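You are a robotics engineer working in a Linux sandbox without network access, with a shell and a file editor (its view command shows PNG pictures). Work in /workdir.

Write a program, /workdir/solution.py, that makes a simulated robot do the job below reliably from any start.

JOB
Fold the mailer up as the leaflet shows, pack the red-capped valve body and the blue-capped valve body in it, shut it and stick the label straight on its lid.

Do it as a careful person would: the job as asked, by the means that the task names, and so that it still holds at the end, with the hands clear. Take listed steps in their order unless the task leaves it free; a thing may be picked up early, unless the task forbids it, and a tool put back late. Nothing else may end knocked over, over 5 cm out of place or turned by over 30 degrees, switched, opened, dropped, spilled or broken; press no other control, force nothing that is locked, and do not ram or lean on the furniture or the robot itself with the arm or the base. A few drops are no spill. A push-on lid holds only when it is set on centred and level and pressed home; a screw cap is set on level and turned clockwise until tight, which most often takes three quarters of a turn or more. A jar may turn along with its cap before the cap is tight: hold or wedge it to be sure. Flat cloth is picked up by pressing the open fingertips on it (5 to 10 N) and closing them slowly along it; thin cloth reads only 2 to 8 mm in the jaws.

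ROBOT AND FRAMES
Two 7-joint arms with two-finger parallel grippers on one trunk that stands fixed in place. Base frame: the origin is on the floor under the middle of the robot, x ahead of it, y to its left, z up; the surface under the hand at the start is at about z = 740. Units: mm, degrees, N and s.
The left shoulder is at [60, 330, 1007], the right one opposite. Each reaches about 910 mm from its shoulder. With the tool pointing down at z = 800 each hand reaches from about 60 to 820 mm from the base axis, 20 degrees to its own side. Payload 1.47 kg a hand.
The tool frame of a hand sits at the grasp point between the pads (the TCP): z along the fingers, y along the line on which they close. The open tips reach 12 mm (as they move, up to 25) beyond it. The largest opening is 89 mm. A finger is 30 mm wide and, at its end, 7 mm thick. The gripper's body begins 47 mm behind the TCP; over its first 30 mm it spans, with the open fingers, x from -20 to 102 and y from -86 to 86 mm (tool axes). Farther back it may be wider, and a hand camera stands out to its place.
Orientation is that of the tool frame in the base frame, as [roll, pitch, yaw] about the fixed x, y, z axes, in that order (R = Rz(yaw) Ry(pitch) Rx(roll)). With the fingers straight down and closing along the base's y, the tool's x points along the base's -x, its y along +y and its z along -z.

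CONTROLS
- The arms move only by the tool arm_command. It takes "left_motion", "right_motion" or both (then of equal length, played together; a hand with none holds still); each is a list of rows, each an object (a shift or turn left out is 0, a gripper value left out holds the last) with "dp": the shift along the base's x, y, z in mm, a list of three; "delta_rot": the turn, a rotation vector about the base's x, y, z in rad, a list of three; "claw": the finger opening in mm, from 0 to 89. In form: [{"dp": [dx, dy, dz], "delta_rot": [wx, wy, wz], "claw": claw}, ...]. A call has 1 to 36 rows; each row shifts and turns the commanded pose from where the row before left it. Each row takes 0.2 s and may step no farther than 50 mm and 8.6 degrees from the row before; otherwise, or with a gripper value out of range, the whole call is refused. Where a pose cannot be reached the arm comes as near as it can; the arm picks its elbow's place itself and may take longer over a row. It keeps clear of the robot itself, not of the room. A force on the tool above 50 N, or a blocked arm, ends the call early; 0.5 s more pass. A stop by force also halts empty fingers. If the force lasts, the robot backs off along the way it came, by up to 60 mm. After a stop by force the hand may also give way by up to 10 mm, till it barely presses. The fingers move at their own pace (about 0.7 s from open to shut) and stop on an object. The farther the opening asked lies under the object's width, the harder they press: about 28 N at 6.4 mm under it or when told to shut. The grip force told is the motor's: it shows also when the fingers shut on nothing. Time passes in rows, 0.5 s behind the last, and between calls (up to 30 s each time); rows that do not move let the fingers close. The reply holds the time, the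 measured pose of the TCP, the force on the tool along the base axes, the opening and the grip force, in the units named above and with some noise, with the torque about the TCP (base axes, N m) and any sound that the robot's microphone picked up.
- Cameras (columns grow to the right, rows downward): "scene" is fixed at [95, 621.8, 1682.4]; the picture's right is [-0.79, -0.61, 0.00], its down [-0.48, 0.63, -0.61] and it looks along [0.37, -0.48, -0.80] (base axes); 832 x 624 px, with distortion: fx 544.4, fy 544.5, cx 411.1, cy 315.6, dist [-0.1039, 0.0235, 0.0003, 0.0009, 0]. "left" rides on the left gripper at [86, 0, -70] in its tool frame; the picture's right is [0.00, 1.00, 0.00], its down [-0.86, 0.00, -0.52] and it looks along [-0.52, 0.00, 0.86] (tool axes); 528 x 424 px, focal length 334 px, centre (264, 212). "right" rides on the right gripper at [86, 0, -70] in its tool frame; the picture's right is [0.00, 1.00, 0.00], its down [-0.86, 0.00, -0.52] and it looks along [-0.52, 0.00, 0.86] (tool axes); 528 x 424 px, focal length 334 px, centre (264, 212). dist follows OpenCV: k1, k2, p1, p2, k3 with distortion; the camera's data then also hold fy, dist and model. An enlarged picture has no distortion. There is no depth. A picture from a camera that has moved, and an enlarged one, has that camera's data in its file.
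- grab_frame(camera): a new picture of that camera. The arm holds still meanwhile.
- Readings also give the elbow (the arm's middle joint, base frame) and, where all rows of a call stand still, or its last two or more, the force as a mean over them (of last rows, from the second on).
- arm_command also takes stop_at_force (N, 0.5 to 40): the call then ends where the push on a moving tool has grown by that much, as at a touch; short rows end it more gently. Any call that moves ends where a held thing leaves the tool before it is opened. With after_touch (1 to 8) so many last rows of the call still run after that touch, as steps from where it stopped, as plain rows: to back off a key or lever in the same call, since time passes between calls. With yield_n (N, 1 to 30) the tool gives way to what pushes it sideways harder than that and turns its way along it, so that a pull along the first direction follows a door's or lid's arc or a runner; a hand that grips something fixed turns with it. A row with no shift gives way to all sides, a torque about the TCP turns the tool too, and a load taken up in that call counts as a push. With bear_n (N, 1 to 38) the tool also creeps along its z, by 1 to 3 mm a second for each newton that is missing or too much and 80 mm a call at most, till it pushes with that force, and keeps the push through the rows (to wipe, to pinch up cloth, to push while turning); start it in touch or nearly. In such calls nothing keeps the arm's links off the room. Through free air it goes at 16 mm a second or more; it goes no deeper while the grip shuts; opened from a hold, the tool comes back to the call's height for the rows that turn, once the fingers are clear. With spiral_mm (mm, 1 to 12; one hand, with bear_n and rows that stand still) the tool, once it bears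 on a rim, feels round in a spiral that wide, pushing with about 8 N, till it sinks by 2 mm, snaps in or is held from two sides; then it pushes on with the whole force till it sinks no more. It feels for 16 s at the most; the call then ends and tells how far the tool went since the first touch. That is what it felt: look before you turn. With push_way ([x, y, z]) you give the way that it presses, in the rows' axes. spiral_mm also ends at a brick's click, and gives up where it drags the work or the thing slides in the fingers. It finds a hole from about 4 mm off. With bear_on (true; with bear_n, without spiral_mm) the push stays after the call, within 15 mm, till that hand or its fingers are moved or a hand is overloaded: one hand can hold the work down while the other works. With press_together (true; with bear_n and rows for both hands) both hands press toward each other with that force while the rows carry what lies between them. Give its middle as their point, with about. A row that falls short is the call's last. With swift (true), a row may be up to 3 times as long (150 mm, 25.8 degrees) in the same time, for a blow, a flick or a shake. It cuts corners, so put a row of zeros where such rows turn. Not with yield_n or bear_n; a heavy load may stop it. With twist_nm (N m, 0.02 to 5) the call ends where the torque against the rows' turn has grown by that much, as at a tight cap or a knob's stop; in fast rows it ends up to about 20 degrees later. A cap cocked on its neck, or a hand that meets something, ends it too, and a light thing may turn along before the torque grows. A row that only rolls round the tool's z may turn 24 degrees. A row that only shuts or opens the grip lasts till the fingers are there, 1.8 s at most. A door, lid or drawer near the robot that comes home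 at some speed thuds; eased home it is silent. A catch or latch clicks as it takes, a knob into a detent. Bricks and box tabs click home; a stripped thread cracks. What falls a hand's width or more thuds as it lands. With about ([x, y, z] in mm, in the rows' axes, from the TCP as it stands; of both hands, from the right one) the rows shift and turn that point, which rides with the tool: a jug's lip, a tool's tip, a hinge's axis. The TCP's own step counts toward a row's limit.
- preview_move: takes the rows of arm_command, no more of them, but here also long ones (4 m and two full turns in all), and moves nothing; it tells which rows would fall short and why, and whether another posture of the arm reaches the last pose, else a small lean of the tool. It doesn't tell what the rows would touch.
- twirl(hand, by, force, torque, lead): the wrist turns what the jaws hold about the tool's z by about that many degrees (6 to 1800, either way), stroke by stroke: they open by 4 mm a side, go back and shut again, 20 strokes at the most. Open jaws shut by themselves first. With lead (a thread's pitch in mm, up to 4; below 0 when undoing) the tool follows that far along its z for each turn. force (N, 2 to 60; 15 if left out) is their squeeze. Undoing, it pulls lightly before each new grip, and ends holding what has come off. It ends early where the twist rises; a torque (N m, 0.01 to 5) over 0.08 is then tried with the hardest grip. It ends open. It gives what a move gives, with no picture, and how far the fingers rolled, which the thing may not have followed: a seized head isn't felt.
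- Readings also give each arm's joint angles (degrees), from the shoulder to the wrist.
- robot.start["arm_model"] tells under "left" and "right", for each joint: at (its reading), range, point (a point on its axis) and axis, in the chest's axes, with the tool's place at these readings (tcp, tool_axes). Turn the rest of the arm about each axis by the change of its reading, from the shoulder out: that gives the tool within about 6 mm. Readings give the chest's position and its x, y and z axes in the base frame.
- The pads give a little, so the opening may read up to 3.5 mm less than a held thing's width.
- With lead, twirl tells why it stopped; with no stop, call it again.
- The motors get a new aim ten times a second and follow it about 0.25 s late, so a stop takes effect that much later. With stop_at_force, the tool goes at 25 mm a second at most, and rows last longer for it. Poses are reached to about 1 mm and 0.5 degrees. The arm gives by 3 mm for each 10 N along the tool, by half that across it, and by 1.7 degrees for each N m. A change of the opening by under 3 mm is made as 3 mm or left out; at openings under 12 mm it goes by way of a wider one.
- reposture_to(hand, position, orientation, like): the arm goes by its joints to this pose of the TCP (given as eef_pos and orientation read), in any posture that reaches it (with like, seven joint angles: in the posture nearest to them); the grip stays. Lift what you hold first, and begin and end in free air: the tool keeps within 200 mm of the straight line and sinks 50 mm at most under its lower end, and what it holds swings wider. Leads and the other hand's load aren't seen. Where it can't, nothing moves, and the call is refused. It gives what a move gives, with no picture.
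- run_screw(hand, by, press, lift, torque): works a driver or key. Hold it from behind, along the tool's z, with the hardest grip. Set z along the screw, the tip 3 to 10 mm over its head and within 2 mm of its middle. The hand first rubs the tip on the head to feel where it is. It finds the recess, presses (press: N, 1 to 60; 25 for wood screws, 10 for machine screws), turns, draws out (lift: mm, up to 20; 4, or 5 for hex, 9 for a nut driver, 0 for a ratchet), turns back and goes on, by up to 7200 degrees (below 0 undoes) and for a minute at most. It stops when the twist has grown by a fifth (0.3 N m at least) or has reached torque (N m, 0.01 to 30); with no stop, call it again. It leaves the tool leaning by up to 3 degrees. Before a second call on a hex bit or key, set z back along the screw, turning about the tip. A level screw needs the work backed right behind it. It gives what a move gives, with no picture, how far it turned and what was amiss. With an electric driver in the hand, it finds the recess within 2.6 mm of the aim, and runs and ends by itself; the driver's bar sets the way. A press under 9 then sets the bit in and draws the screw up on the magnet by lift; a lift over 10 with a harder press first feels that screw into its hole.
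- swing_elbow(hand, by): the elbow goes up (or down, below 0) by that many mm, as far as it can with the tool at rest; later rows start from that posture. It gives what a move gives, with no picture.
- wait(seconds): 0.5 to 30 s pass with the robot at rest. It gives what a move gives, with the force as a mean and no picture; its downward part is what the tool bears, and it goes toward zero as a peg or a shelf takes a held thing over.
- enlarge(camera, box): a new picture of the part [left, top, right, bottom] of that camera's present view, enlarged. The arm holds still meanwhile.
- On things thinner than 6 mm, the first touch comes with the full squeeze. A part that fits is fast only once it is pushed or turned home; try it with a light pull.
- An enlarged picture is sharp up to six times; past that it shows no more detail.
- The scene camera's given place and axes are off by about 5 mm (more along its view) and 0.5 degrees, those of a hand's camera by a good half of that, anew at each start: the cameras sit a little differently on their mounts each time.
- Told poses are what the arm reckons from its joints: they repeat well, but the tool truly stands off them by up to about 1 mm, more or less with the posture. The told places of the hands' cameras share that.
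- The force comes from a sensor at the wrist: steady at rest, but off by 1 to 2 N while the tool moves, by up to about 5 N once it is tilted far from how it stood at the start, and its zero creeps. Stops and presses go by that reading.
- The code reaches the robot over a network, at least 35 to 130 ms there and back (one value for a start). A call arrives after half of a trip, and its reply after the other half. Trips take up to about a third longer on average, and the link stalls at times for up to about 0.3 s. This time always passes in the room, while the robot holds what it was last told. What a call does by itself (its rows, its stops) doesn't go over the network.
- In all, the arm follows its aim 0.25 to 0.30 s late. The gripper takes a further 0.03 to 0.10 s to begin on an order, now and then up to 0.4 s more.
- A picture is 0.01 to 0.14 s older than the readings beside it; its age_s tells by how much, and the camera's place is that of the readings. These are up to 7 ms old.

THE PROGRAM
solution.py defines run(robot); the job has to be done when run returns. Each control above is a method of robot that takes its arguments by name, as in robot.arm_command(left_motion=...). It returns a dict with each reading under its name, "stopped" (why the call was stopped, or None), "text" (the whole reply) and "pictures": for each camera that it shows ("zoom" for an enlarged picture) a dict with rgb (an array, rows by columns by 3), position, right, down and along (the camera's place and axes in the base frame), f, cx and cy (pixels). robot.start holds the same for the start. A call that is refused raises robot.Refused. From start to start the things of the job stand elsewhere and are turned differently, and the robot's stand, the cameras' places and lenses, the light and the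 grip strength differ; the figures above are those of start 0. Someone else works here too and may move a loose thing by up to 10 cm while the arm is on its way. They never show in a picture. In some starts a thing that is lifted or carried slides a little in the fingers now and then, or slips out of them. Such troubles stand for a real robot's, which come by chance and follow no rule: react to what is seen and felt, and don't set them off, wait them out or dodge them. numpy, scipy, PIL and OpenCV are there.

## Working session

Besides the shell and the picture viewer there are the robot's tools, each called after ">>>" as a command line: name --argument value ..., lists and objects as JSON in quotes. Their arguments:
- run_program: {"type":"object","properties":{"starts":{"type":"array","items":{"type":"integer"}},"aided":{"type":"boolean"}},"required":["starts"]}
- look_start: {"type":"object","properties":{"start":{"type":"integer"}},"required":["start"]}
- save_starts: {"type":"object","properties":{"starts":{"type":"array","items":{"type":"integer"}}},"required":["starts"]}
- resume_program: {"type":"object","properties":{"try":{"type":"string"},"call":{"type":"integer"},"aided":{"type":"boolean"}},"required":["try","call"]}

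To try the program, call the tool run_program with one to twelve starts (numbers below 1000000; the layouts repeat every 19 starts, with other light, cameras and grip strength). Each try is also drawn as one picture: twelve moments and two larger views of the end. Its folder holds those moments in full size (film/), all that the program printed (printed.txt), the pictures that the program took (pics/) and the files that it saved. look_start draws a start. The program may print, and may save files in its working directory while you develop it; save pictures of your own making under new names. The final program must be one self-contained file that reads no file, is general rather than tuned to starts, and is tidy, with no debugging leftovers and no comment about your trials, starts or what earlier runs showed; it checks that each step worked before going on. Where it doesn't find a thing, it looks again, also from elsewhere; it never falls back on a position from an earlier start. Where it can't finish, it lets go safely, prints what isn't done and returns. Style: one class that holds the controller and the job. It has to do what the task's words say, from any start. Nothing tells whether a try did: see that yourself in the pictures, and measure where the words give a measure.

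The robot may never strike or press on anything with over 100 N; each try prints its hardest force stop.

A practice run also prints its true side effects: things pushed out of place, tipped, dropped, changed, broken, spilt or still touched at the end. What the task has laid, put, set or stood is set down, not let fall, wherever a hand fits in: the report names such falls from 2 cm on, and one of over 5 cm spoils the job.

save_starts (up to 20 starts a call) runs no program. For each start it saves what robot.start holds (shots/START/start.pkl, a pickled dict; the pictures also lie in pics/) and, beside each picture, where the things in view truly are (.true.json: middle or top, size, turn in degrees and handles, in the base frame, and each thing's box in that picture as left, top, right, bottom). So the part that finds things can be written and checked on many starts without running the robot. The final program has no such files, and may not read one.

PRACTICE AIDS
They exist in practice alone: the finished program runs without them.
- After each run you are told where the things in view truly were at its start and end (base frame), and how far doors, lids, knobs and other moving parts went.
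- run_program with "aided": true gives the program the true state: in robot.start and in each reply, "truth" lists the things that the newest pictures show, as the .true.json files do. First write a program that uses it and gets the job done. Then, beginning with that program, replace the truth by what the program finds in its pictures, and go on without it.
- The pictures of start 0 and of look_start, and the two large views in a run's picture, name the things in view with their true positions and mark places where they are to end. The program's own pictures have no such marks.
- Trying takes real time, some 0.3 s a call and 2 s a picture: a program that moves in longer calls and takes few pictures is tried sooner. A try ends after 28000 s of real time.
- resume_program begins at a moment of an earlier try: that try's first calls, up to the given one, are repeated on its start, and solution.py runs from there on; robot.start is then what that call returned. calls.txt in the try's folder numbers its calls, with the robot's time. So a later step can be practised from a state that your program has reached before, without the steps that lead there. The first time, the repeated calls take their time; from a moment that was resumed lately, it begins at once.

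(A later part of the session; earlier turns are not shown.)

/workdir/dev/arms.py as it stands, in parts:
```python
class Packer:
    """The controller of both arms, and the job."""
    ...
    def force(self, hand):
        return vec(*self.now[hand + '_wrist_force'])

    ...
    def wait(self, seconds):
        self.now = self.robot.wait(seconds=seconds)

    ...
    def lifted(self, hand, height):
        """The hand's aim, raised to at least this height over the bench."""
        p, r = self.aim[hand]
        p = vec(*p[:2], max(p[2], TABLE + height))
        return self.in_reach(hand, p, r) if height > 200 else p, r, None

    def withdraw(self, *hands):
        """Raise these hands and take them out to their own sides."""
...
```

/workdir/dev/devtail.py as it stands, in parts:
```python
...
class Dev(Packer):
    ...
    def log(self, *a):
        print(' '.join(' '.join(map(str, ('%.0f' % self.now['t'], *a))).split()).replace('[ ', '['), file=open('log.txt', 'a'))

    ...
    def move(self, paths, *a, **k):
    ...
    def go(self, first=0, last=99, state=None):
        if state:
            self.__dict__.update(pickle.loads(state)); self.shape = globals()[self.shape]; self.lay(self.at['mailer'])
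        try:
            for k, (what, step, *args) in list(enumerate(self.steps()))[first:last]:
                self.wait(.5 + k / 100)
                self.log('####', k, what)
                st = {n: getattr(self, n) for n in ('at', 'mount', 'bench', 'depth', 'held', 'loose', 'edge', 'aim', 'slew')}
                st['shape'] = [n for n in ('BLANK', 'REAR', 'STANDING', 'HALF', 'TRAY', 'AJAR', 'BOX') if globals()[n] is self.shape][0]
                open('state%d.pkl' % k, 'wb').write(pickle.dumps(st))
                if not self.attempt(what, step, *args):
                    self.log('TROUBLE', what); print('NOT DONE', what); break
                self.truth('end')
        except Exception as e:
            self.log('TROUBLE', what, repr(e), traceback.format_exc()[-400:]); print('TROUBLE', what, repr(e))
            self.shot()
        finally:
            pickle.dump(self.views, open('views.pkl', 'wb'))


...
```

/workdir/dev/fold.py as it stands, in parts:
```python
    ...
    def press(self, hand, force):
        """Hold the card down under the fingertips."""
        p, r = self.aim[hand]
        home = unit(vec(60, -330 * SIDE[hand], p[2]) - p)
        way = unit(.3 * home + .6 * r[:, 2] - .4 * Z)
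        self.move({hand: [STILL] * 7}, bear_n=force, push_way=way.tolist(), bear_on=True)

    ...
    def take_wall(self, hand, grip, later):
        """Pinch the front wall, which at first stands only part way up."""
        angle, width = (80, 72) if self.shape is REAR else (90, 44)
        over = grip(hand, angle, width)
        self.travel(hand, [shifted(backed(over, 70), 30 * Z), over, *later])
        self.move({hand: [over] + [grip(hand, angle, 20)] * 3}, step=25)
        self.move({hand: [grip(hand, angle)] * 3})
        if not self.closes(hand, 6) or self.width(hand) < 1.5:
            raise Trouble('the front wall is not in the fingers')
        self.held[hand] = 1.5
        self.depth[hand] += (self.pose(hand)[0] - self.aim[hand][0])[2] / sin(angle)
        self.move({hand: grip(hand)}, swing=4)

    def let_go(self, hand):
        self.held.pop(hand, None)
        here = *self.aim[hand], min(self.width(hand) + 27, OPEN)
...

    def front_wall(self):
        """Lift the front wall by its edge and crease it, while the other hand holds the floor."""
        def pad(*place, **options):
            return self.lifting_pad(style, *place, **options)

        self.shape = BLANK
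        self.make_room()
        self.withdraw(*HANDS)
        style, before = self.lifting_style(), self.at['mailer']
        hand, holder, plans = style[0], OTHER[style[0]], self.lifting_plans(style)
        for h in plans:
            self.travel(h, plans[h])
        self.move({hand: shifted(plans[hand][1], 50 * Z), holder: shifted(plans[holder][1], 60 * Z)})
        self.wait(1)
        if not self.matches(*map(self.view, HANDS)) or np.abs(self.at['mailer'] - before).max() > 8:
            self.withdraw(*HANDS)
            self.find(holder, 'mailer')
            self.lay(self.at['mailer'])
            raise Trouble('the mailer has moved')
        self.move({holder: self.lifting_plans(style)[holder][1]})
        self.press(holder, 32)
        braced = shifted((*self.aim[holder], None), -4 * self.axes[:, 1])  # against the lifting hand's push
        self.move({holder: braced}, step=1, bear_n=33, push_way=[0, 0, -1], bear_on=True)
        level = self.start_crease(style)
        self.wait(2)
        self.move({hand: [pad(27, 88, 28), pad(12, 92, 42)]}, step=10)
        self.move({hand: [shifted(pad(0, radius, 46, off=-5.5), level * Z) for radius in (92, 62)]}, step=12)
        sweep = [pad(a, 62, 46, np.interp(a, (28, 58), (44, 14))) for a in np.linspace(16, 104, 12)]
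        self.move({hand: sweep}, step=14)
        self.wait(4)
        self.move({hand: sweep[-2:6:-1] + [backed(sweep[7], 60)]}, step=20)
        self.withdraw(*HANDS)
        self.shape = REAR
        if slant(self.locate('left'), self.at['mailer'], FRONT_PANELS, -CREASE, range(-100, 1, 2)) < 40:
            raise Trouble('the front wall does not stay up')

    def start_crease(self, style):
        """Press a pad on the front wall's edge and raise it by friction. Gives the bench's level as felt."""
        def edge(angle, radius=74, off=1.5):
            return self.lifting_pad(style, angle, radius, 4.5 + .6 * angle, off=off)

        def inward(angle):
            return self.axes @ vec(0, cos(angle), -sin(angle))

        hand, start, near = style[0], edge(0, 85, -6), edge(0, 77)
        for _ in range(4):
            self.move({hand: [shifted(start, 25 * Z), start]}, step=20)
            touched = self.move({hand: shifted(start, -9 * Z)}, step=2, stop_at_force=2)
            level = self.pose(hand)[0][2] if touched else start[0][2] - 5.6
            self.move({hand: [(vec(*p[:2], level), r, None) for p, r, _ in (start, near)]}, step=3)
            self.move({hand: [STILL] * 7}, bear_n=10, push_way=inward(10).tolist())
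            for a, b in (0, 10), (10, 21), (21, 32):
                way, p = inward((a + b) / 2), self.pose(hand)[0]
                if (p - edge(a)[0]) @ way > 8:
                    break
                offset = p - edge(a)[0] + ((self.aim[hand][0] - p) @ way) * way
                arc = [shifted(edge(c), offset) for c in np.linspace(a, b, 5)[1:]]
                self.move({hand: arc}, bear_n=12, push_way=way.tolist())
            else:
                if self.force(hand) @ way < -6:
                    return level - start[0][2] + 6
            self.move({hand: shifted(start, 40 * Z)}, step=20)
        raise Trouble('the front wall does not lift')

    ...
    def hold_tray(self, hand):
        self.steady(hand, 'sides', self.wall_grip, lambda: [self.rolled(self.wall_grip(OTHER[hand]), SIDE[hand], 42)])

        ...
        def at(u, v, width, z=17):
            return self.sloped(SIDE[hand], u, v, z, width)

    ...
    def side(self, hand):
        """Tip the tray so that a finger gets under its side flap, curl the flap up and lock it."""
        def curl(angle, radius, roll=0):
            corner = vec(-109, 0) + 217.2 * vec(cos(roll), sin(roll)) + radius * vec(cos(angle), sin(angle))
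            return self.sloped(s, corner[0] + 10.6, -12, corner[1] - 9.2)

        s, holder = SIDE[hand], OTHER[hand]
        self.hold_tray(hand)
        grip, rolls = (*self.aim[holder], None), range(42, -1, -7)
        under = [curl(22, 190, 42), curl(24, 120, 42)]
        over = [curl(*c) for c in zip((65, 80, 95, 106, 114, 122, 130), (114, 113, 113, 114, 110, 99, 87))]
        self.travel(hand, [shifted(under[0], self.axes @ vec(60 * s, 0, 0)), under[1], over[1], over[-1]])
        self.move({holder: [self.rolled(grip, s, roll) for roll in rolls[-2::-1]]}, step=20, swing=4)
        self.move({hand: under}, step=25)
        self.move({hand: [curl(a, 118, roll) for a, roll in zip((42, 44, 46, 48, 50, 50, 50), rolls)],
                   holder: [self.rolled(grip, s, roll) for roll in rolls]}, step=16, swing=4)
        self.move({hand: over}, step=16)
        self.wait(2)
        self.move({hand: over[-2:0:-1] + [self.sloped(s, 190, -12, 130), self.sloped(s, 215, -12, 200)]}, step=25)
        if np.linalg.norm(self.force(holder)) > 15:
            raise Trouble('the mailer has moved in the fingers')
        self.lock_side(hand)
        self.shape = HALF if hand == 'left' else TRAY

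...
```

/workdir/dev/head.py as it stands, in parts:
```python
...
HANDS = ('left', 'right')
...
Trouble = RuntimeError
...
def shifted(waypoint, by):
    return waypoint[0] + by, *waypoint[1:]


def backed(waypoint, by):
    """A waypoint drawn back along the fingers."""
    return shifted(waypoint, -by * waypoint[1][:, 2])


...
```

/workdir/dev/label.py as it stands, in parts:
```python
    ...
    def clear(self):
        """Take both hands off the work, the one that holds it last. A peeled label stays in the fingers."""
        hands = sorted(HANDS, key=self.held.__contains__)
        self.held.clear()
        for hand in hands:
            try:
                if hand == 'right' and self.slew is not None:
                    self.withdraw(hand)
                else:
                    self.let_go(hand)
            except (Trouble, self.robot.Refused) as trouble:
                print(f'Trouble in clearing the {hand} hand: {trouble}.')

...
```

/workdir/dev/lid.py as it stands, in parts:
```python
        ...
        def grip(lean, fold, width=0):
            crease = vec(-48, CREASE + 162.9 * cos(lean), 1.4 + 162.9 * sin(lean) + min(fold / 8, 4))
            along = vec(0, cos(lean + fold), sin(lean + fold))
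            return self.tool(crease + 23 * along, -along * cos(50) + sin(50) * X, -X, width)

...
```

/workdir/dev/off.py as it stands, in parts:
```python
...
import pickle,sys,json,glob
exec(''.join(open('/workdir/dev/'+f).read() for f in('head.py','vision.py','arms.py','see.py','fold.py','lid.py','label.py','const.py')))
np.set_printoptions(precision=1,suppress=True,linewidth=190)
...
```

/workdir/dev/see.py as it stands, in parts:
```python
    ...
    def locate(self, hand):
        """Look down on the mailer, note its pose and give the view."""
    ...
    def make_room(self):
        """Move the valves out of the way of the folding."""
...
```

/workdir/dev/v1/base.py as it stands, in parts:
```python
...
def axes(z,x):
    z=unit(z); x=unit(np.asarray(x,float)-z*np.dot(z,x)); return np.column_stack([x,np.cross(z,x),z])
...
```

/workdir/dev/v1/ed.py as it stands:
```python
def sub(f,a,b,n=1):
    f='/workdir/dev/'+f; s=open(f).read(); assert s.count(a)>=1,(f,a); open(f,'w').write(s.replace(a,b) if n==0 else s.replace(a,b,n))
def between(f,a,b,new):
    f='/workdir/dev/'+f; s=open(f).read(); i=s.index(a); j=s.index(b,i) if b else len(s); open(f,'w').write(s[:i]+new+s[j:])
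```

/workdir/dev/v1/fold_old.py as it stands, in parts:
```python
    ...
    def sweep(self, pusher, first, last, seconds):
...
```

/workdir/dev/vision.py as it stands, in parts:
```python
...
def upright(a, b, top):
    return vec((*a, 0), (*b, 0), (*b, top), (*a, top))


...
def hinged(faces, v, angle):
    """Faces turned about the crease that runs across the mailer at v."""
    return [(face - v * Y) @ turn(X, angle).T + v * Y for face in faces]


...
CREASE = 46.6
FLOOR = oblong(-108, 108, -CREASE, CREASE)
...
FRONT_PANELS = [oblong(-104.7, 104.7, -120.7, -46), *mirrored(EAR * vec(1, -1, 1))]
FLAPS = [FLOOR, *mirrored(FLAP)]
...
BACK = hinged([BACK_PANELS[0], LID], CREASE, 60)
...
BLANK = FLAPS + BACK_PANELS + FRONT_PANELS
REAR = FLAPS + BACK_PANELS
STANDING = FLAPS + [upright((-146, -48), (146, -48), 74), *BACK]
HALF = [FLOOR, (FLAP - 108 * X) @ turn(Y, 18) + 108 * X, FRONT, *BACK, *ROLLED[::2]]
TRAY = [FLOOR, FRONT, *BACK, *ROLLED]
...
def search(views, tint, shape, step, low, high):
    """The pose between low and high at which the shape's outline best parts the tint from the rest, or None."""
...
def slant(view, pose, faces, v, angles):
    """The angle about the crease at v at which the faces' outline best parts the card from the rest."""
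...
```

```bash
cd /workdir && W=175 dev/ps 49 1 1 084 | grep -v "take_valve\|set_down\|fit red\|fit blue\|route" | head -24; echo; W=175 dev/ps 54 1 1 084 | grep -v "take_valve\|set_down\|fit red\|fit blue\|route" | head -14
```

```text
48 #### 1 raising the front wall
66 lifting_style ('left', -32, 1, 25)
81 . front_wall l [-31.6 -110.8 57.2] F [0 0 0] w 43.6 g 0 r [-32.6 -1.7 74.4] F [0 0 0] w 88.8 g 0
83 fit card [481.9 -100.3 -107. ] 0.77 true [482. -99. -107.]
84 . front_wall r [-32.3 -1.5 14.4] F [0 0 1] w 88.8 g 0
86 . press r [-31. -4.7 7.5] F [3 0 37] w 89.2 g 1
88 . front_wall r [-30.7 -4.8 7.3] F [1 8 31] w 89.2 g 1
89 . start_crease l [-31.6 -109.6 7.6] F [0 0 0] w 43.6 g 0 r [-30.7 -4.8 7.5] F [1 8 31] w 89.6 g 1
91 . start_crease l [-31.8 -110.1 2.5] F [0 0 0] w 43.6 g 0 r [-30.6 -4.9 7.5] F [1 8 32] w 89.6 g 1
93 . start_crease l [-32. -101.2 2.6] F [1 0 2] w 43.6 g 0 r [-30.6 -4.9 7.5] F [1 8 31] w 89.6 g 1
95 . start_crease l [-31.9 -98.4 2.4] F [-1 -8 9] w 45.6 g 5 r [-30.3 -4.9 7.6] F [1 8 31] w 89.6 g 1
96 . start_crease l [-32.1 -97.5 12.7] F [1 -11 -1] w 46.0 g 6 r [-30.3 -4.9 7.5] F [1 8 31] w 89.6 g 1
98 . start_crease l [-31.9 -94.9 27.7] F [-1 -16 0] w 46.8 g 8 r [-30.3 -4.9 7.5] F [2 8 33] w 89.6 g 2
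100 . start_crease l [-31.8 -89.9 45.4] F [-1 -16 4] w 46.8 g 8 r [-30.2 -4.9 7.5] F [2 8 33] w 89.6 g 2
104 . front_wall l [-32.7 -112. 37.2] F [0 0 -1] w 44.0 g 0 r [-30.2 -4.9 7.5] F [2 7 34] w 89.6 g 1
106 . front_wall l [-32.4 -93.2 23.1] F [0 -2 -1] w 44.4 g 1 r [-30.2 -4.9 7.5] F [2 7 34] w 89.6 g 2
109 . front_wall l [-31.9 -28. 67.1] F [0 -4 -2] w 14.0 g 1 r [-30.2 -5. 7.4] F [2 7 34] w 89.6 g 1
116 . front_wall l [-31.5 -103.8 106.7] F [0 0 -1] w 13.6 g 0 r [-30.2 -5.3 7.4] F [2 6 34] w 89.6 g 1
116 ! stopped in row 2 (right hand): the force on the tool passed its limit at 50 N (the readings are from after the stop); the commanded pose is now the measured one
117 RETRY a hand meets something
117 481,-99,741/-107/0 fw=58
130 lifting_style ('left', -32, 1, 25)
146 . front_wall l [-33. -109.2 58.4] F [0 0 0] w 43.6 g 0 r [-31.5 -2.3 74.2] F [0 -1 0] w 88.8 g 0
147 fit card [484.6 -100.3 -105.5] 0.17 true [486. -101. -106.]

50 #### 1 raising the front wall
86 lifting_style ('left', -32, -1, 17)
104 . front_wall l [-32.4 -109.5 57.6] F [-1 0 0] w 44.0 g 0 r [-32.3 -1.9 73.2] F [0 0 0] w 88.8 g 0
106 fit card [520. 94.7 -186.7] 0.74 true [519. 95. 173.]
107 . front_wall r [-32.4 -2.1 14.6] F [0 0 1] w 88.8 g 0
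109 . press r [-31.4 -1.6 7.1] F [6 11 34] w 89.2 g 1
109 ! stopped in row 4 (right hand): the force on the tool passed its limit at 50 N (the readings are from after the stop); the commanded pose is now the measured one
111 . front_wall r [-31.7 -2.8 7.7] F [1 1 4] w 89.2 g 0
111 RETRY a hand meets something
111 520,96,741/173/0
124 lifting_style ('left', -32, -1, 17)
138 . front_wall l [-32.4 -109.9 57.4] F [0 0 0] w 44.0 g 0 r [-32.2 -1.9 74.2] F [0 0 0] w 88.8 g 0
140 fit card [521.1 96.3 -186.8] 0.77 true [521. 96. 173.]
142 . front_wall r [-31.9 -3.4 15.9] F [0 0 1] w 88.8 g 0
```

```bash
cd /workdir && W=150 dev/ps 51 4 5 084 | tail -n +9 | head -26
```

```text
240 . ears l [-130.9 1. 16.9] F [-2 1 0] w 40.0 g 1
243 . ears l [-134.3 1. 18.5] F [-1 -1 0] w 44.8 g 1
245 . ears l [-80.2 0.9 22.2] F [-2 0 0] w 35.2 g 0
251 . ears l [-190. 0.9 129.6] F [0 0 0] w 20.5 g 0
257 stands_out left False
257 end 443,100,742/-93/0 bw=60 fw=89 lbe=78 lfe=85 l=2 rbe=74 rfe=87
258 #### 5 rolling the left side over
260 route sides [444. 100.5 -92.9]
262 fit card [443.4 100.6 -92.6] 0.51 true [443. 101. -93.]
269 . side r [102.2 -46.1 68.3] F [0 1 2] w 3.2 g 25
270 . side l [-171.9 -12.3 185.2] F [0 0 0] w 0.0 g 22
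274 . side l [-194.8 -12.2 81.1] F [0 0 0] w 0.0 g 22 r [58.8 -44.8 47.6] F [3 0 4] w 2.9 g 25
277 . side l [-62.3 -12.5 57.6] F [0 0 0] w 0.0 g 22 r [59.4 -45.1 47.6] F [3 0 6] w 3.2 g 25
283 . side l [-215.1 -12. 199.8] F [1 0 0] w 0.0 g 22 r [59.4 -45.2 47.6] F [4 0 6] w 3.2 g 25
292 . lock_side l [-106.2 0.4 78.3] F [0 0 0] w 80.0 g 0
294 . lock_side l [-84. 4.2 43.2] F [0 0 0] w 54.4 g 0
298 . lock_side l [-106.3 4.5 31.3] F [0 0 0] w 5.1 g 0
299 . lock_side l [-104.2 4.7 99. ] F [0 0 0] w 34.6 g 0
301 . lock_side l [-101.2 4.7 86.9] F [0 0 0] w 0.0 g 21
303 . lock_side l [-101.2 8.5 46.7] F [0 4 7] w 0.0 g 20
304 . lock_side l [-101.8 4. 104.2] F [0 0 0] w 0.0 g 21
307 . lock_side l [-105.6 4.3 22.9] F [0 0 0] w 8.3 g 0 r [59.6 -45.6 47.3] F [3 0 6] w 3.2 g 25
308 . lock_side l [-103.5 4.1 97.6] F [0 0 0] w 33.6 g 0
310 . lock_side l [-101.9 5.2 86.8] F [0 0 0] w 0.0 g 23
312 . lock_side l [-101.9 7.8 47.4] F [0 3 6] w 0.0 g 23
313 . lock_side l [-101.7 3.7 104. ] F [0 0 0] w 0.0 g 23 r [59.3 -45.8 47.3] F [3 0 5] w 3.2 g 25
```

```bash
cd /workdir && cat > /tmp/a.py <<'E'
import re,glob
for f in sorted(glob.glob('runs/08[234]*/log.txt')):
    L=open(f).read().split('####')
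    if len(L)<3: continue
    L=L[2].split('\n'); st=[l for l in L if 'lifting_style' in l][0].split('style')[1]
    h='r' if 'left' in st else 'l'; o='l' if h=='r' else 'r'
    def g(l,h):
        m=re.search(r' %s \[(.*?)\] F \[(.*?)\]'%h,l); return m and ([float(x) for x in m[1].split()],[int(x) for x in m[2].split()])
    i=[k for k,l in enumerate(L) if '. press' in l][0]
    a,b=g(L[i],h),g(L[i+1],h)
    sc=[l for l in L if 'start_crease' in l]
    if not sc: continue
    e=g(sc[-1],h); mx=min(g(l,o)[1][1] for l in sc)
    print(f[5:16],st.replace(' ',''),a[1],b[1],e[1],'slip %.1f'%(e[0][1]-b[0][1]),mx,len(sc))
E
python3 /tmp/a.py
```

```text
082_start22 ('left',32,1,17) [6, 0, 36] [5, 5, 33] [4, 6, 32] slip 0.4 -19 7
082_start23 ('left',-32,1,17) [5, 0, 36] [4, 6, 32] [4, 6, 31] slip 0.2 -17 7
082_start38 ('left',-32,1,25) [3, 2, 34] [1, 9, 31] [1, 9, 32] slip 0.0 -16 7
082_start39 ('right',32,-1,25) [-2, 3, 33] [-2, 9, 31] [-3, 9, 33] slip -0.3 -17 7
082_start40 ('left',-32,1,17) [5, 0, 37] [5, 7, 33] [5, 7, 32] slip 0.2 -18 7
082_start41 ('left',32,1,17) [4, 0, 36] [4, 6, 33] [3, 7, 32] slip 0.5 -19 7
082_start42 ('left',-32,1,17) [6, -1, 37] [4, 6, 32] [4, 7, 32] slip 0.2 -18 7
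082_start43 ('left',-32,1,17) [6, -2, 36] [3, 6, 31] [3, 6, 32] slip 0.3 -16 7
083_start41 ('left',32,1,17) [6, 0, 38] [5, 6, 32] [3, 6, 32] slip 0.6 -19 7
083_start43 ('left',-32,1,17) [5, 0, 35] [3, 5, 31] [3, 6, 33] slip 0.4 -17 7
083_start44 ('left',-32,1,25) [1, 3, 34] [0, 9, 32] [0, 10, 32] slip -0.2 -15 7
083_start45 ('left',-32,1,25) [2, 3, 35] [3, 7, 33] [3, 8, 32] slip -0.2 -17 7
083_start46 ('left',-32,1,25) [1, 5, 32] [1, 9, 32] [1, 10, 31] slip -0.2 -17 7
083_start47 ('right',32,-1,17) [-3, 3, 32] [-3, 5, 33] [-3, 6, 33] slip 0.1 -19 7
083_start48 ('left',70,1,17) [6, 0, 35] [4, 6, 31] [5, 6, 33] slip 0.5 -19 7
083_start49 ('left',-32,1,25) [3, 1, 35] [1, 7, 32] [3, 7, 32] slip 0.0 -17 7
084_start49 ('left',-32,1,25) [3, 0, 37] [1, 8, 31] [2, 8, 33] slip -0.1 -16 7
084_start50 ('right',32,-1,17) [-5, 2, 33] [-4, 6, 33] [-5, 7, 31] slip 0.1 -19 7
084_start51 ('left',-32,1,17) [6, 0, 37] [5, 5, 32] [5, 7, 31] slip 0.0 -17 7
084_start52 ('left',-32,1,17) [4, -2, 37] [3, 5, 32] [3, 6, 31] slip 0.1 -16 7
084_start53 ('left',-32,1,17) [6, -1, 36] [3, 5, 31] [5, 5, 33] slip 0.6 -18 7
084_start55 ('left',-32,1,25) [2, 4, 35] [1, 9, 33] [2, 9, 32] slip -0.1 -17 7
084_start56 ('right',32,-1,17) [-5, -1, 36] [-3, 5, 31] [-3, 5, 32] slip 0.3 -16 7
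```

```bash
cd /workdir && cat > /tmp/a.py <<'E'
import re,glob
for f in sorted(glob.glob('runs/08[234]*/log.txt')):
    L=open(f).read().split('####')
    if len(L)<8: continue
    o=[]
    for S,h,k in (L[6],'l','r'),(L[7],'r','l'):
        s=[l for l in S.split('\n') if '. side' in l]
        def g(l,h):
            m=re.search(r' %s \[(.*?)\] F \[(.*?)\]'%h,l); return m and m[2].replace(' ',',')
        o.append('%s %s %s'%(g(s[0],k),g(s[2],k),g(s[3],h)))
    print(f[5:16],' | '.join(o))
E
python3 /tmp/a.py | awk 'NR%2==0'; W=150 dev/ps 51 5 5 084 | tail -n 14 | cut -c1-120; ls runs/084_start51/film; 
```

```text
082_start23 -1,-3,3 1,-2,2 2,0,5 | 1,-1,4 -1,-1,1 -1,-3,7
082_start39 -5,-2,-1 -2,-1,1 0,0,5 | 0,0,4 -1,1,3 -5,-2,5
082_start41 -1,-1,2 1,0,1 3,-2,5 | 2,-1,-1 -1,0,-1 -1,1,4
082_start43 -1,0,3 2,-1,3 1,-1,9 | -1,0,4 -2,0,2 -1,-1,6
083_start43 -1,0,3 2,0,2 1,-1,7 | 0,-1,4 -2,0,1 -1,-1,5
083_start45 1,0,3 2,0,2 1,-1,5 | 1,-2,4 0,0,1 -1,-1,8
083_start47 -2,-1,3 1,0,3 1,-1,6 | 1,-1,4 -1,0,1 -2,-1,9
084_start50 -3,3,1 0,1,2 1,-1,8 | 0,0,3 -1,0,1 -2,1,5
084_start53 -1,1,3 1,0,3 1,0,7 | 1,2,5 -1,1,1 -2,-1,7
084_start56 0,-1,2 1,0,1 -1,1,5 | -2,3,1 -2,1,2 -1,0,8
347 fit card [448.9 92.1 -93.6] 0.14 true [464. 100. -89.]
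347 fit card [463.8 93.3 -89.1] 0.38 true [464. 100. -89.]
347 route sides [463.8 93.3 -89.1]
353 . take_wall r [60.2 -46.5 45.2] F [1 0 -1] w 19.8 g 0
355 . take_wall r [60.6 -46.4 45.8] F [1 1 -1] w 0.0 g 22
355 RETRY the front wall is not in the fingers
355 464,100,741/-89/0 bw=62 fw=47 lbe=78 lfe=84 l=2 rbe=74 rfe=74 row=8
365 fit card [463.8 93.9 -89.2] 0.36 true [464. 100. -89.]
365 route sides [463.8 93.9 -89.2]
370 . take_wall r [60.2 -46.3 45.2] F [2 1 -1] w 19.8 g 0
372 . take_wall r [60.5 -46.3 45.8] F [2 1 -1] w 0.0 g 22
372 RETRY the front wall is not in the fingers
372 464,100,741/-89/0 bw=62 fw=47 lbe=78 lfe=84 l=2 rbe=74 rfe=74 row=8
379 TROUBLE rolling the left side over
00_0s.png
01_25s.png
02_45s.png
03_72s.png
04_98s.png
05_119s.png
06_143s.png
07_180s.png
08_220s.png
09_274s.png
10_321s.png
11_379s.png
```

```bash
cd /workdir && python3 - <<'E'
import cv2,numpy as np
a=[cv2.imread('runs/084_start51/film/'+f) for f in('09_274s.png','10_321s.png')]
print(a[0].shape)
cv2.imwrite('/tmp/m.png',np.hstack([cv2.resize(x,(700,int(700*x.shape[0]/x.shape[1]))) for x in a]))
E
W=150 dev/ps 51 3 4 084 | grep -v "ears" | cut -c1-130 | head -14
```

```text
(400, 640, 3)
174 route sides [441.8 97.5 -93. ]
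176 . slide l [-134.4 -0.4 51.9] F [3 -1 7] w 2.9 g 25
180 fit card [442.5 98.1 -93.1] 0.51 true [442. 98. -93.]
195 ! stopped in row 3 (right hand): the held thing left the tool; the commanded pose is now the measured one
208 stands_out right False
208 end 444,100,742/-93/0 bw=59 fw=89 l=2 rbe=74 rfe=88
213 fit card [444. 100.2 -92.8] 0.5 true [444. 100. -93.]
213 route sides [444. 100.2 -92.8]
219 . take_wall r [60.3 -46.3 44.8] F [1 1 0] w 20.5 g 0
220 . take_wall r [60.6 -46.2 45.2] F [1 0 -1] w 3.2 g 25
221 . take_wall r [60.6 -46.2 45.2] F [1 1 -1] w 3.2 g 25
228 fit card [444. 100.5 -92.9] 0.5 true [444. 100. -93.]
257 stands_out left False
257 end 443,100,742/-93/0 bw=60 fw=89 lbe=78 lfe=85 l=2 rbe=74 rfe=87
```

View /tmp/m.png

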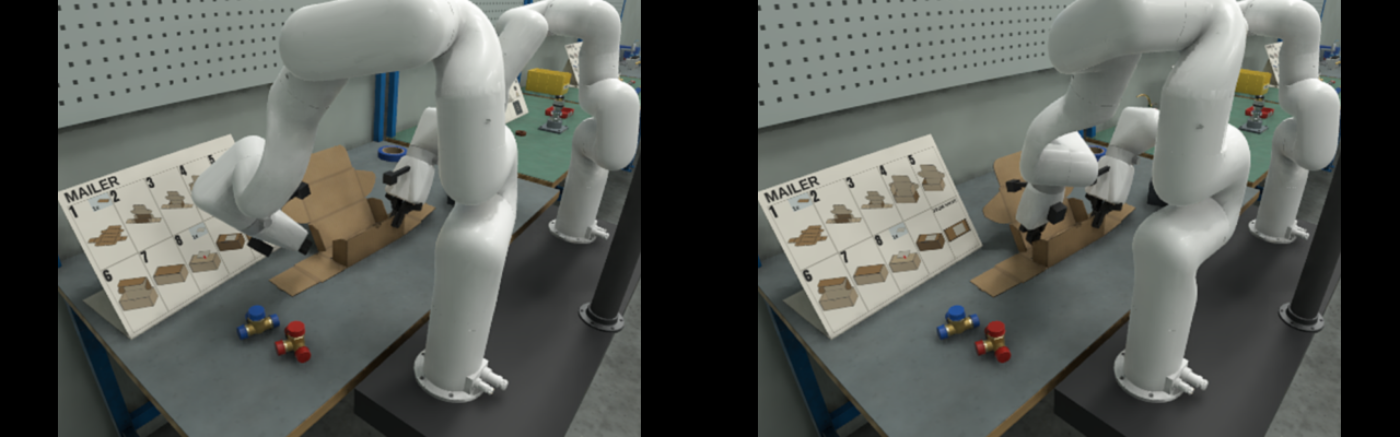

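```bash
cd /workdir/dev && cat > /tmp/e.py <<'E'
from ed import *
sub('vision.py', "HALF = [FLOOR,", "SLACK = FLAPS + hinged(FRONT_PANELS[:1], -CREASE, -52) + BACK\nHALF = [FLOOR,")
sub('fold.py', '''        """Pinch the front wall, which at first stands only part way up."""
        angle, width = (80, 72) if self.shape is REAR else (90, 44)
''', '''        """Pinch the front wall, which stands only part way up until a hand or a side keeps it upright."""
        angle, width = (80, 72) if self.shape is REAR or self.shape is SLACK else (90, 44)
''')
sub('fold.py', '''        self.move({hand: grip(hand)}, swing=4)
''', '''        self.move({hand: grip(hand)}, swing=4)
        if self.shape is SLACK:
            self.shape = STANDING
''')
sub('label.py', '''        self.held.clear()
        for hand in hands:''', '''        self.held.clear()
        if self.shape is STANDING:
            self.shape = SLACK
        for hand in hands:''')
sub('fold.py', '''    def front_wall(self):
        """Lift the front wall by its edge and crease it, while the other hand holds the floor."""
''', '''    def front_wall(self):
        if self.shape is BLANK:
            self.crease_front()
        if slant(self.locate('left'), self.at['mailer'], FRONT_PANELS, -CREASE, range(-100, 1, 2)) < 40:
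            self.shape = BLANK
            raise Trouble('the front wall does not stay up')

    def crease_front(self):
        """Lift the front wall by its edge and crease it, while the other hand holds the floor."""
''')
sub('fold.py', '''        self.shape = BLANK
        self.make_room()''', '''        self.make_room()''')
between('fold.py', "        self.press(holder, 32)", "        level = self.start_crease(style)", '''        self.press(holder, 29)
        brace = np.clip(6 - self.force(holder) @ self.axes[:, 1], 0, 7) * .7  # against the lifting hand's push
        self.move({holder: shifted((*self.aim[holder], None), -brace * self.axes[:, 1])},
                  step=1, bear_n=31, push_way=[0, 0, -1], bear_on=True)
''')
between('fold.py', "        self.move({hand: sweep[-2:6:-1]", "    def start_crease", '''        self.shape = REAR
        self.move({hand: sweep[-2:6:-1] + [backed(sweep[7], 60)]}, step=20)
        self.move({holder: self.lifted(holder, 40)}, step=6)
        self.withdraw(*HANDS)

''')
sub('fold.py', '''        self.move({hand: over}, step=16)
        self.wait(2)
''', '''        self.move({hand: over}, step=16)
        load = self.force(hand)
        self.wait(2)
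''')
sub('fold.py', '''        if np.linalg.norm(self.force(holder)) > 15:
''', '''        if np.linalg.norm(load - self.force(hand)) < 2:
            raise Trouble('the finger has missed the flap')
        if np.linalg.norm(self.force(holder)) > 15:
''')
sub('devtail.py', "('BLANK', 'REAR', ", "('BLANK', 'REAR', 'SLACK', ")
E
PYTHONPATH=. python3 /tmp/e.py; cd ..; cat > dev/x6.py <<'E'
_side = Packer.side
def side(self, hand):
    if not hasattr(self, 'once'):
        self.once = 1
        self.hold_tray(hand)
        raise Trouble('forced')
    _side(self, hand)
Dev.side = side
E
dev/rs 084 51 5 7 x6.py
```

```text
resume at call 157
```

```bash
cd /workdir && ls dev && wc -l solution.py && tail -30 solution.py
```

```text
arms.py
b
base.py
const.py
core.py
devtail.py
e1.py
e2.py
e3.py
e4.py
e5.py
e6.py
e7.py
e8.py
ed.py
fin
fold.py
fold_old.py
g
geo.py
head.py
ikx.py
label.py
lay.py
layouts.pkl
lid.py
lid_old.py
lint.py
mk
mock.py
mont.py
off.py
p
pp
ps
rec.py
rs
scan.py
see.py
tail.py
u.py
v1
v2
vision.py
vt.py
vw.py
x1.py
x2.py
x3.py
x4.py
x5.py
x6.py
1455 solution.py


def _logged(name):
    def f(self, *a, **k):
        r = getattr(Packer, name)(self, *a, **k)
        self.log(name, *[x for x in a if isinstance(x, str)], r[-1] if name == 'route' else r)
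        return r
    setattr(Dev, name, f)


for _n in 'route', 'lean', 'stands_out', 'lifting_style':
    _logged(_n)

ARM={'left': {'at': [37.41, -23.13, -16.28, 126.45, -6.54, 75.97, -156.02], 'range': [[-175.0, 175.0], [-116.0, 118.0], [-175.0, 175.0], [-3.0, 181.0], [-175.0, 175.0], [-95.0, 178.0], [-175.0, 175.0]], 'point': [[60.0, 330.0, 0.0], [60.0, 330.0, 0.0], [-31.4, 399.9, 269.4], [14.3, 383.5, 289.2], [338.6, 248.9, 280.7], [338.6, 248.9, 280.7], [408.0, 218.1, 183.6]], 'axis': [[0.0, 0.0, -1.0], [0.6076, 0.7943, 0.0], [0.312, -0.2387, -0.9196], [0.3784, 0.9191, -0.1101], [-0.8864, 0.3941, 0.2431], [0.4063, 0.9137, 0.0003], [0.0005, -0.0006, 1.0]], 'slides': [False, False, False, False, False, False, False], 'tcp': [407.9, 218.2, 33.8], 'tool_axes': [[-1.0, 0.0, 0.0005], [0.0, 1.0, 0.0006], [-0.0005, 0.0006, -1.0]]}, 'right': {'at': [55.78, -10.9, -26.2, 113.11, -5.0, 76.81, -148.81], 'range': [[-175.0, 175.0], [-116.0, 118.0], [-175.0, 175.0], [-3.0, 181.0], [-175.0, 175.0], [-95.0, 178.0], [-175.0, 175.0]], 'point': [[60.0, -330.0, 0.0], [60.0, -330.0, 0.0], [28.8, -375.8, 287.7], [74.0, -350.6, 296.6], [378.0, -174.8, 293.2], [378.0, -174.8, 293.2], [443.0, -135.7, 196.1]], 'axis': [[0.0, 0.0, 1.0], [-0.8269, 0.5623, 0.0], [-0.1064, -0.1564, 0.982], [-0.4982, 0.863, 0.0835], [0.8332, 0.5032, -0.2293], [-0.5172, 0.8558, -0.0014], [-0.0003, -0.0018, -1.0]], 'slides': [False, False, False, False, False, False, False], 'tcp': [443.0, -135.9, 46.4], 'tool_axes': [[-1.0, 0.0008, 0.0003], [0.0008, 1.0, -0.0018], [-0.0003, -0.0018, -1.0]]}}
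SCENE={'position': [95.0, 621.8, 1682.4], 'right': [-0.7938, -0.6082, 0.0], 'down': [-0.4839, 0.6315, -0.6058], 'along': [0.3685, -0.4809, -0.7956], 'f': 544.4, 'cx': 411.1, 'cy': 315.6, 'fy': 544.5, 'dist': [-0.1039, 0.0235, 0.0003, 0.0009, 0.0], 'model': 'radial', 'age_s': 0.118}


STATE=b'\x80\x04\x95\xc2\x04\x00\x00\x00\x00\x00\x00}\x94(\x8c\x02at\x94}\x94(\x8c\x06mailer\x94\x8c\x16numpy._core.multiarray\x94\x8c\x0c_reconstruct\x94\x93\x94\x8c\x05numpy\x94\x8c\x07ndarray\x94\x93\x94K\x00\x85\x94C\x01b\x94\x87\x94R\x94(K\x01K\x03\x85\x94h\x07\x8c\x05dtype\x94\x93\x94\x8c\x02f8\x94\x89\x88\x87\x94R\x94(K\x03\x8c\x01<\x94NNNJ\xff\xff\xff\xffJ\xff\xff\xff\xffK\x00t\x94b\x89C\x18\xeb\x86\x83\x88\xf3\xbf{@Q\x0e\xb3\xb6\xc5!Y@\xea\xd6\x89\xb917W\xc0\x94t\x94b\x8c\x05label\x94h\x06h\tK\x00\x85\x94h\x0b\x87\x94R\x94(K\x01K\x03\x85\x94h\x13\x89C\x18\x84&\xcf\x87~wt@:bu\xa9\xb8Fu\xc0#n\xeb\x0e\xc5\x13Q\xc0\x94t\x94b\x8c\tred valve\x94h\x06h\tK\x00\x85\x94h\x0b\x87\x94R\x94(K\x01K\x03\x85\x94h\x13\x89C\x18\xd2\xf8J\xf3\xc4\xc4r@\xe0|G\xb8\xba\xd7|@\xf7A\xea\x9f\xb5pc@\x94t\x94b\x8c\nblue valve\x94h\x06h\tK\x00\x85\x94h\x0b\x87\x94R\x94(K\x01K\x03\x85\x94h\x13\x89C\x18\xdcJ\x11C\x85-x@ZS\xfb\x1ef\x0c~@\xe8D\xf8\xf6\xe2\xf6Q@\x94t\x94bu\x8c\x05mount\x94}\x94(\x8c\x04left\x94h\x06h\tK\x00\x85\x94h\x0b\x87\x94R\x94(K\x01K\x06\x85\x94h\x13\x89C0\x1b\xc2c!\x92\xef\xea\xbf\xbd\t\x99\x89\xbe\x13\xdb?Z\xa21\xc3m3*@\'\xee\xbb\xa4\xc4\x0c\xb4?Jcl\x19\xf8\x15\xb2?\xd9\x7f\xc3\x9d}\xd6\xc5\xbe\x94t\x94b\x8c\x05right\x94h\x06h\tK\x00\x85\x94h\x0b\x87\x94R\x94(K\x01K\x06\x85\x94h\x13\x89C0\xbek\x82\x8b\x9e|\xcf\xbf\xa9\x81\xc9\xec\xe9%\xe8\xbf\xfb\xbb\xab\x1e\xe5\x00$@Rj(\x13\r_\xb6\xbfj\x9f2\x8a\xd7F\xaa?\x001\xb5{E\xde\xc2>\x94t\x94bu\x8c\x05bench\x94}\x94(h/h\x06h\tK\x00\x85\x94h\x0b\x87\x94R\x94(K\x01K\x03\x85\x94h\x10\x8c\x02f4\x94\x89\x88\x87\x94R\x94(K\x03h\x14NNNJ\xff\xff\xff\xffJ\xff\xff\xff\xffK\x00t\x94b\x89C\x0c\xda\x9e\x94@\xf1\xfd\x96@Vj\x96@\x94t\x94bh6h\x06h\tK\x00\x85\x94h\x0b\x87\x94R\x94(K\x01K\x03\x85\x94hE\x89C\x0c\xc3F\x97@\x8a\xba\x99@\x1ew\x99@\x94t\x94bu\x8c\x05depth\x94}\x94(h/h\x04\x8c\x06scalar\x94\x93\x94h\x13C\x08O\x10\xa7&\x06?I@\x94\x86\x94R\x94h6hRh\x13C\x08\xf0\xab\x8fA\x9d\x00F@\x94\x86\x94R\x94u\x8c\x04held\x94}\x94h6G?\xf8\x00\x00\x00\x00\x00\x00s\x8c\x05loose\x94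]\x94(h\x1fh&e\x8c\x04edge\x94hRh\x10\x8c\x02i8\x94\x89\x88\x87\x94R\x94(K\x03h\x14NNNJ\xff\xff\xff\xffJ\xff\xff\xff\xffK\x00t\x94bC\x08\xcd\x00\x00\x00\x00\x00\x00\x00\x94\x86\x94R\x94\x8c\x03aim\x94}\x94(h/h\x06h\tK\x00\x85\x94h\x0b\x87\x94R\x94(K\x01K\x03\x85\x94h\x13\x89C\x18\xc1:W\x00\x9d"\x82@6_k\xb2\xc9\xabq@\xc1I\x02\xcdoq\x90@\x94t\x94bh\x06h\tK\x00\x85\x94h\x0b\x87\x94R\x94(K\x01K\x03K\x03\x86\x94h\x13\x89CHE\x87\x15Y~6\xaa<\x00\x00\x00\x00\x00\x00\xf0\xbfyI|\xf8\xbcZ\xa2<E\x87\x15Y~6\xea\xbf\x00\x00\x00\x00\x00\x00\xb0\xbcyI|\xf8\xbcZ\xe2\xbfzI|\xf8\xbcZ\xe2?\x00\x00\x00\x00\x00\x00\x00\x00H\x87\x15Y~6\xea\xbf\x94t\x94b\x86\x94h6h\x06h\tK\x00\x85\x94h\x0b\x87\x94R\x94(K\x01K\x03\x85\x94h\x13\x89C\x18@\x9c\xf7\x89\xd6\x9ex@I\xc80\r\x14d>@\x00\x00\x00\x00\x004\x89@\x94t\x94bh\x06h\tK\x00\x85\x94h\x0b\x87\x94R\x94(K\x01K\x03K\x03\x86\x94h\x13\x89CH$\xc1\xab\xc5\xfb\xd6\xa5?\xd4\xee^\x95\x0e\xf6\xef?\xbf\xed?a\xe97\x99?\xe1Y!\x83\xde\xad\xeb?\xc0\xed?a\xe97\xa9\xbf\xd3\xee^\x95\x0e\xf6\xdf?\x00\x00\x00\x00\x00\x00\xe0?\x00\x00\x00\x00\x00\x00\x00\x00\xabLX\xe8z\xb6\xeb\xbf\x94t\x94b\x86\x94u\x8c\x04slew\x94N\x8c\x05shape\x94\x8c\x08STANDING\x94u.'
_side = Packer.side
def side(self, hand):
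    if not hasattr(self, 'once'):
        self.once = 1
        self.hold_tray(hand)
        raise Trouble('forced')
    _side(self, hand)
Dev.side = side


def run(robot):
    b = Dev(robot); b.verbose = "".split(); b.go(5, 7, STATE)
```

>>> resume_program --try "084_start51" --call 157 --aided true

```text
start 51: the program ran to its end; ended at 305 s after 35 calls; force stops 0; side effects: none; picture: runs/085_start51/film.png
truly, at the start (base frame, mm): mailer middle [360.0, -38.0, 741.0], turned -115.0 degrees; red-capped valve body middle [324.0, 338.0, 767.0], turned 155.0 degrees; mailer inside top [364.0, -40.0, 743.0], turned -115.0 degrees; blue-capped valve body middle [398.0, 478.0, 767.0], turned 72.0 degrees; mailer back wall middle [436.0, -74.0, 741.0], turned to -0.0 degrees (shut 90.0, open 0.0); mailer lid middle [511.0, -109.0, 741.0], turned to -0.0 degrees (shut 90.0, open 0.0); mailer right back ear middle [382.0, -187.0, 741.0], turned to 0.0 degrees (shut 90.0, open 0.0); mailer right lid wing middle [457.0, -220.0, 741.0], turned to 0.0 degrees (shut 90.0, open 0.0); mailer tuck flap middle [582.0, -142.0, 741.0], turned to -0.0 degrees (shut 90.0, open 0.0); mailer left back ear middle [488.0, 41.0, 741.0], turned to 0.0 degrees (shut 90.0, open 0.0); mailer left lid wing middle [562.0, 4.0, 741.0], turned to 0.0 degrees (shut 90.0, open 0.0); mailer left inner wall middle [456.0, 167.0, 741.0], turned to 0.0 degrees (shut 90.0, open 0.0); mailer left outer wall middle [422.0, 94.0, 741.0], turned to -0.0 degrees (shut 90.0, open 0.0); mailer front wall middle [284.0, -3.0, 741.0], turned to -0.0 degrees (shut 90.0, open 0.0); label feeder middle [372.0, -323.0, 777.0], turned -68.0 degrees; mailer left wall top middle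 [439.0, 131.0, 741.0], turned to 0.0 degrees (shut 90.0, open 0.0)
truly, at the end (base frame, mm): mailer middle [494.0, 122.0, 741.0], turned -83.0 degrees; red-capped valve body middle [305.0, 472.0, 767.0], turned 156.0 degrees; mailer inside top [498.0, 123.0, 743.0], turned -83.0 degrees; blue-capped valve body middle [398.0, 478.0, 767.0], turned 72.0 degrees; label middle [328.0, -341.0, 815.0], turned -68.0 degrees; mailer left lid wing middle [581.0, 259.0, 845.0], turned to 0.0 degrees (shut 90.0, open 0.0); mailer tuck flap middle [634.0, 140.0, 916.0], turned to 0.1 degrees (shut 90.0, open 0.0); label feeder middle [372.0, -323.0, 777.0], turned -68.0 degrees; mailer left back ear middle [526.0, 236.0, 783.0], turned to 77.9 degrees (shut 90.0, open 0.0); mailer left front ear middle [416.0, 219.0, 779.0], turned to 85.2 degrees (shut 90.0, open 0.0); mailer lid middle [598.0, 136.0, 846.0], turned to 1.7 degrees (shut 90.0, open 0.0); mailer left wall top middle [470.0, 307.0, 742.0], turned to -0.0 degrees (shut 90.0, open 0.0); mailer left outer wall middle [475.0, 267.0, 742.0], turned to 0.0 degrees (shut 90.0, open 0.0); mailer left inner wall middle [464.0, 347.0, 742.0], turned to -0.0 degrees (shut 90.0, open 0.0); mailer back wall middle [558.0, 131.0, 774.0], turned to 60.4 degrees (shut 90.0, open 0.0); leaflet middle [660.0, 463.0, 873.0], turned -84.0 degrees
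truly, parts that move: mailer back wall turns from 90 (shut) to 0 (open) degrees: -0 at the start, -0 to 125.4 on the way, 60.4 at the end; mailer lid turns from 90 (shut) to 0 (open) degrees: -0 at the start, -0 to 1.9 on the way, 1.7 at the end; mailer right back ear turns from 90 (shut) to 0 (open) degrees: 0 at the start, 0 to 129.3 on the way, 73.8 at the end; mailer right lid wing turns from 90 (shut) to 0 (open) degrees: 0 at the start, 0 to 0.1 on the way, 0.1 at the end; mailer tuck flap turns from 90 (shut) to 0 (open) degrees: -0 at the start, -0 to 0.4 on the way, 0.1 at the end; mailer left back ear turns from 90 (shut) to 0 (open) degrees: 0 at the start, 0 to 135.6 on the way, 77.9 at the end; mailer left lid wing turns from 90 (shut) to 0 (open) degrees: 0 at the start, 0 to 0 on the way, 0 at the end; mailer left inner wall turns from 90 (shut) to 0 (open) degrees: 0 at the start, -0.1 to 0 on the way, -0 at the end
Trouble in rolling the left side over: forced.
Trouble in rolling the left side over: the front wall is not in the fingers.
Trouble in rolling the left side over: the front wall is not in the fingers.
NOT DONE rolling the left side over
```

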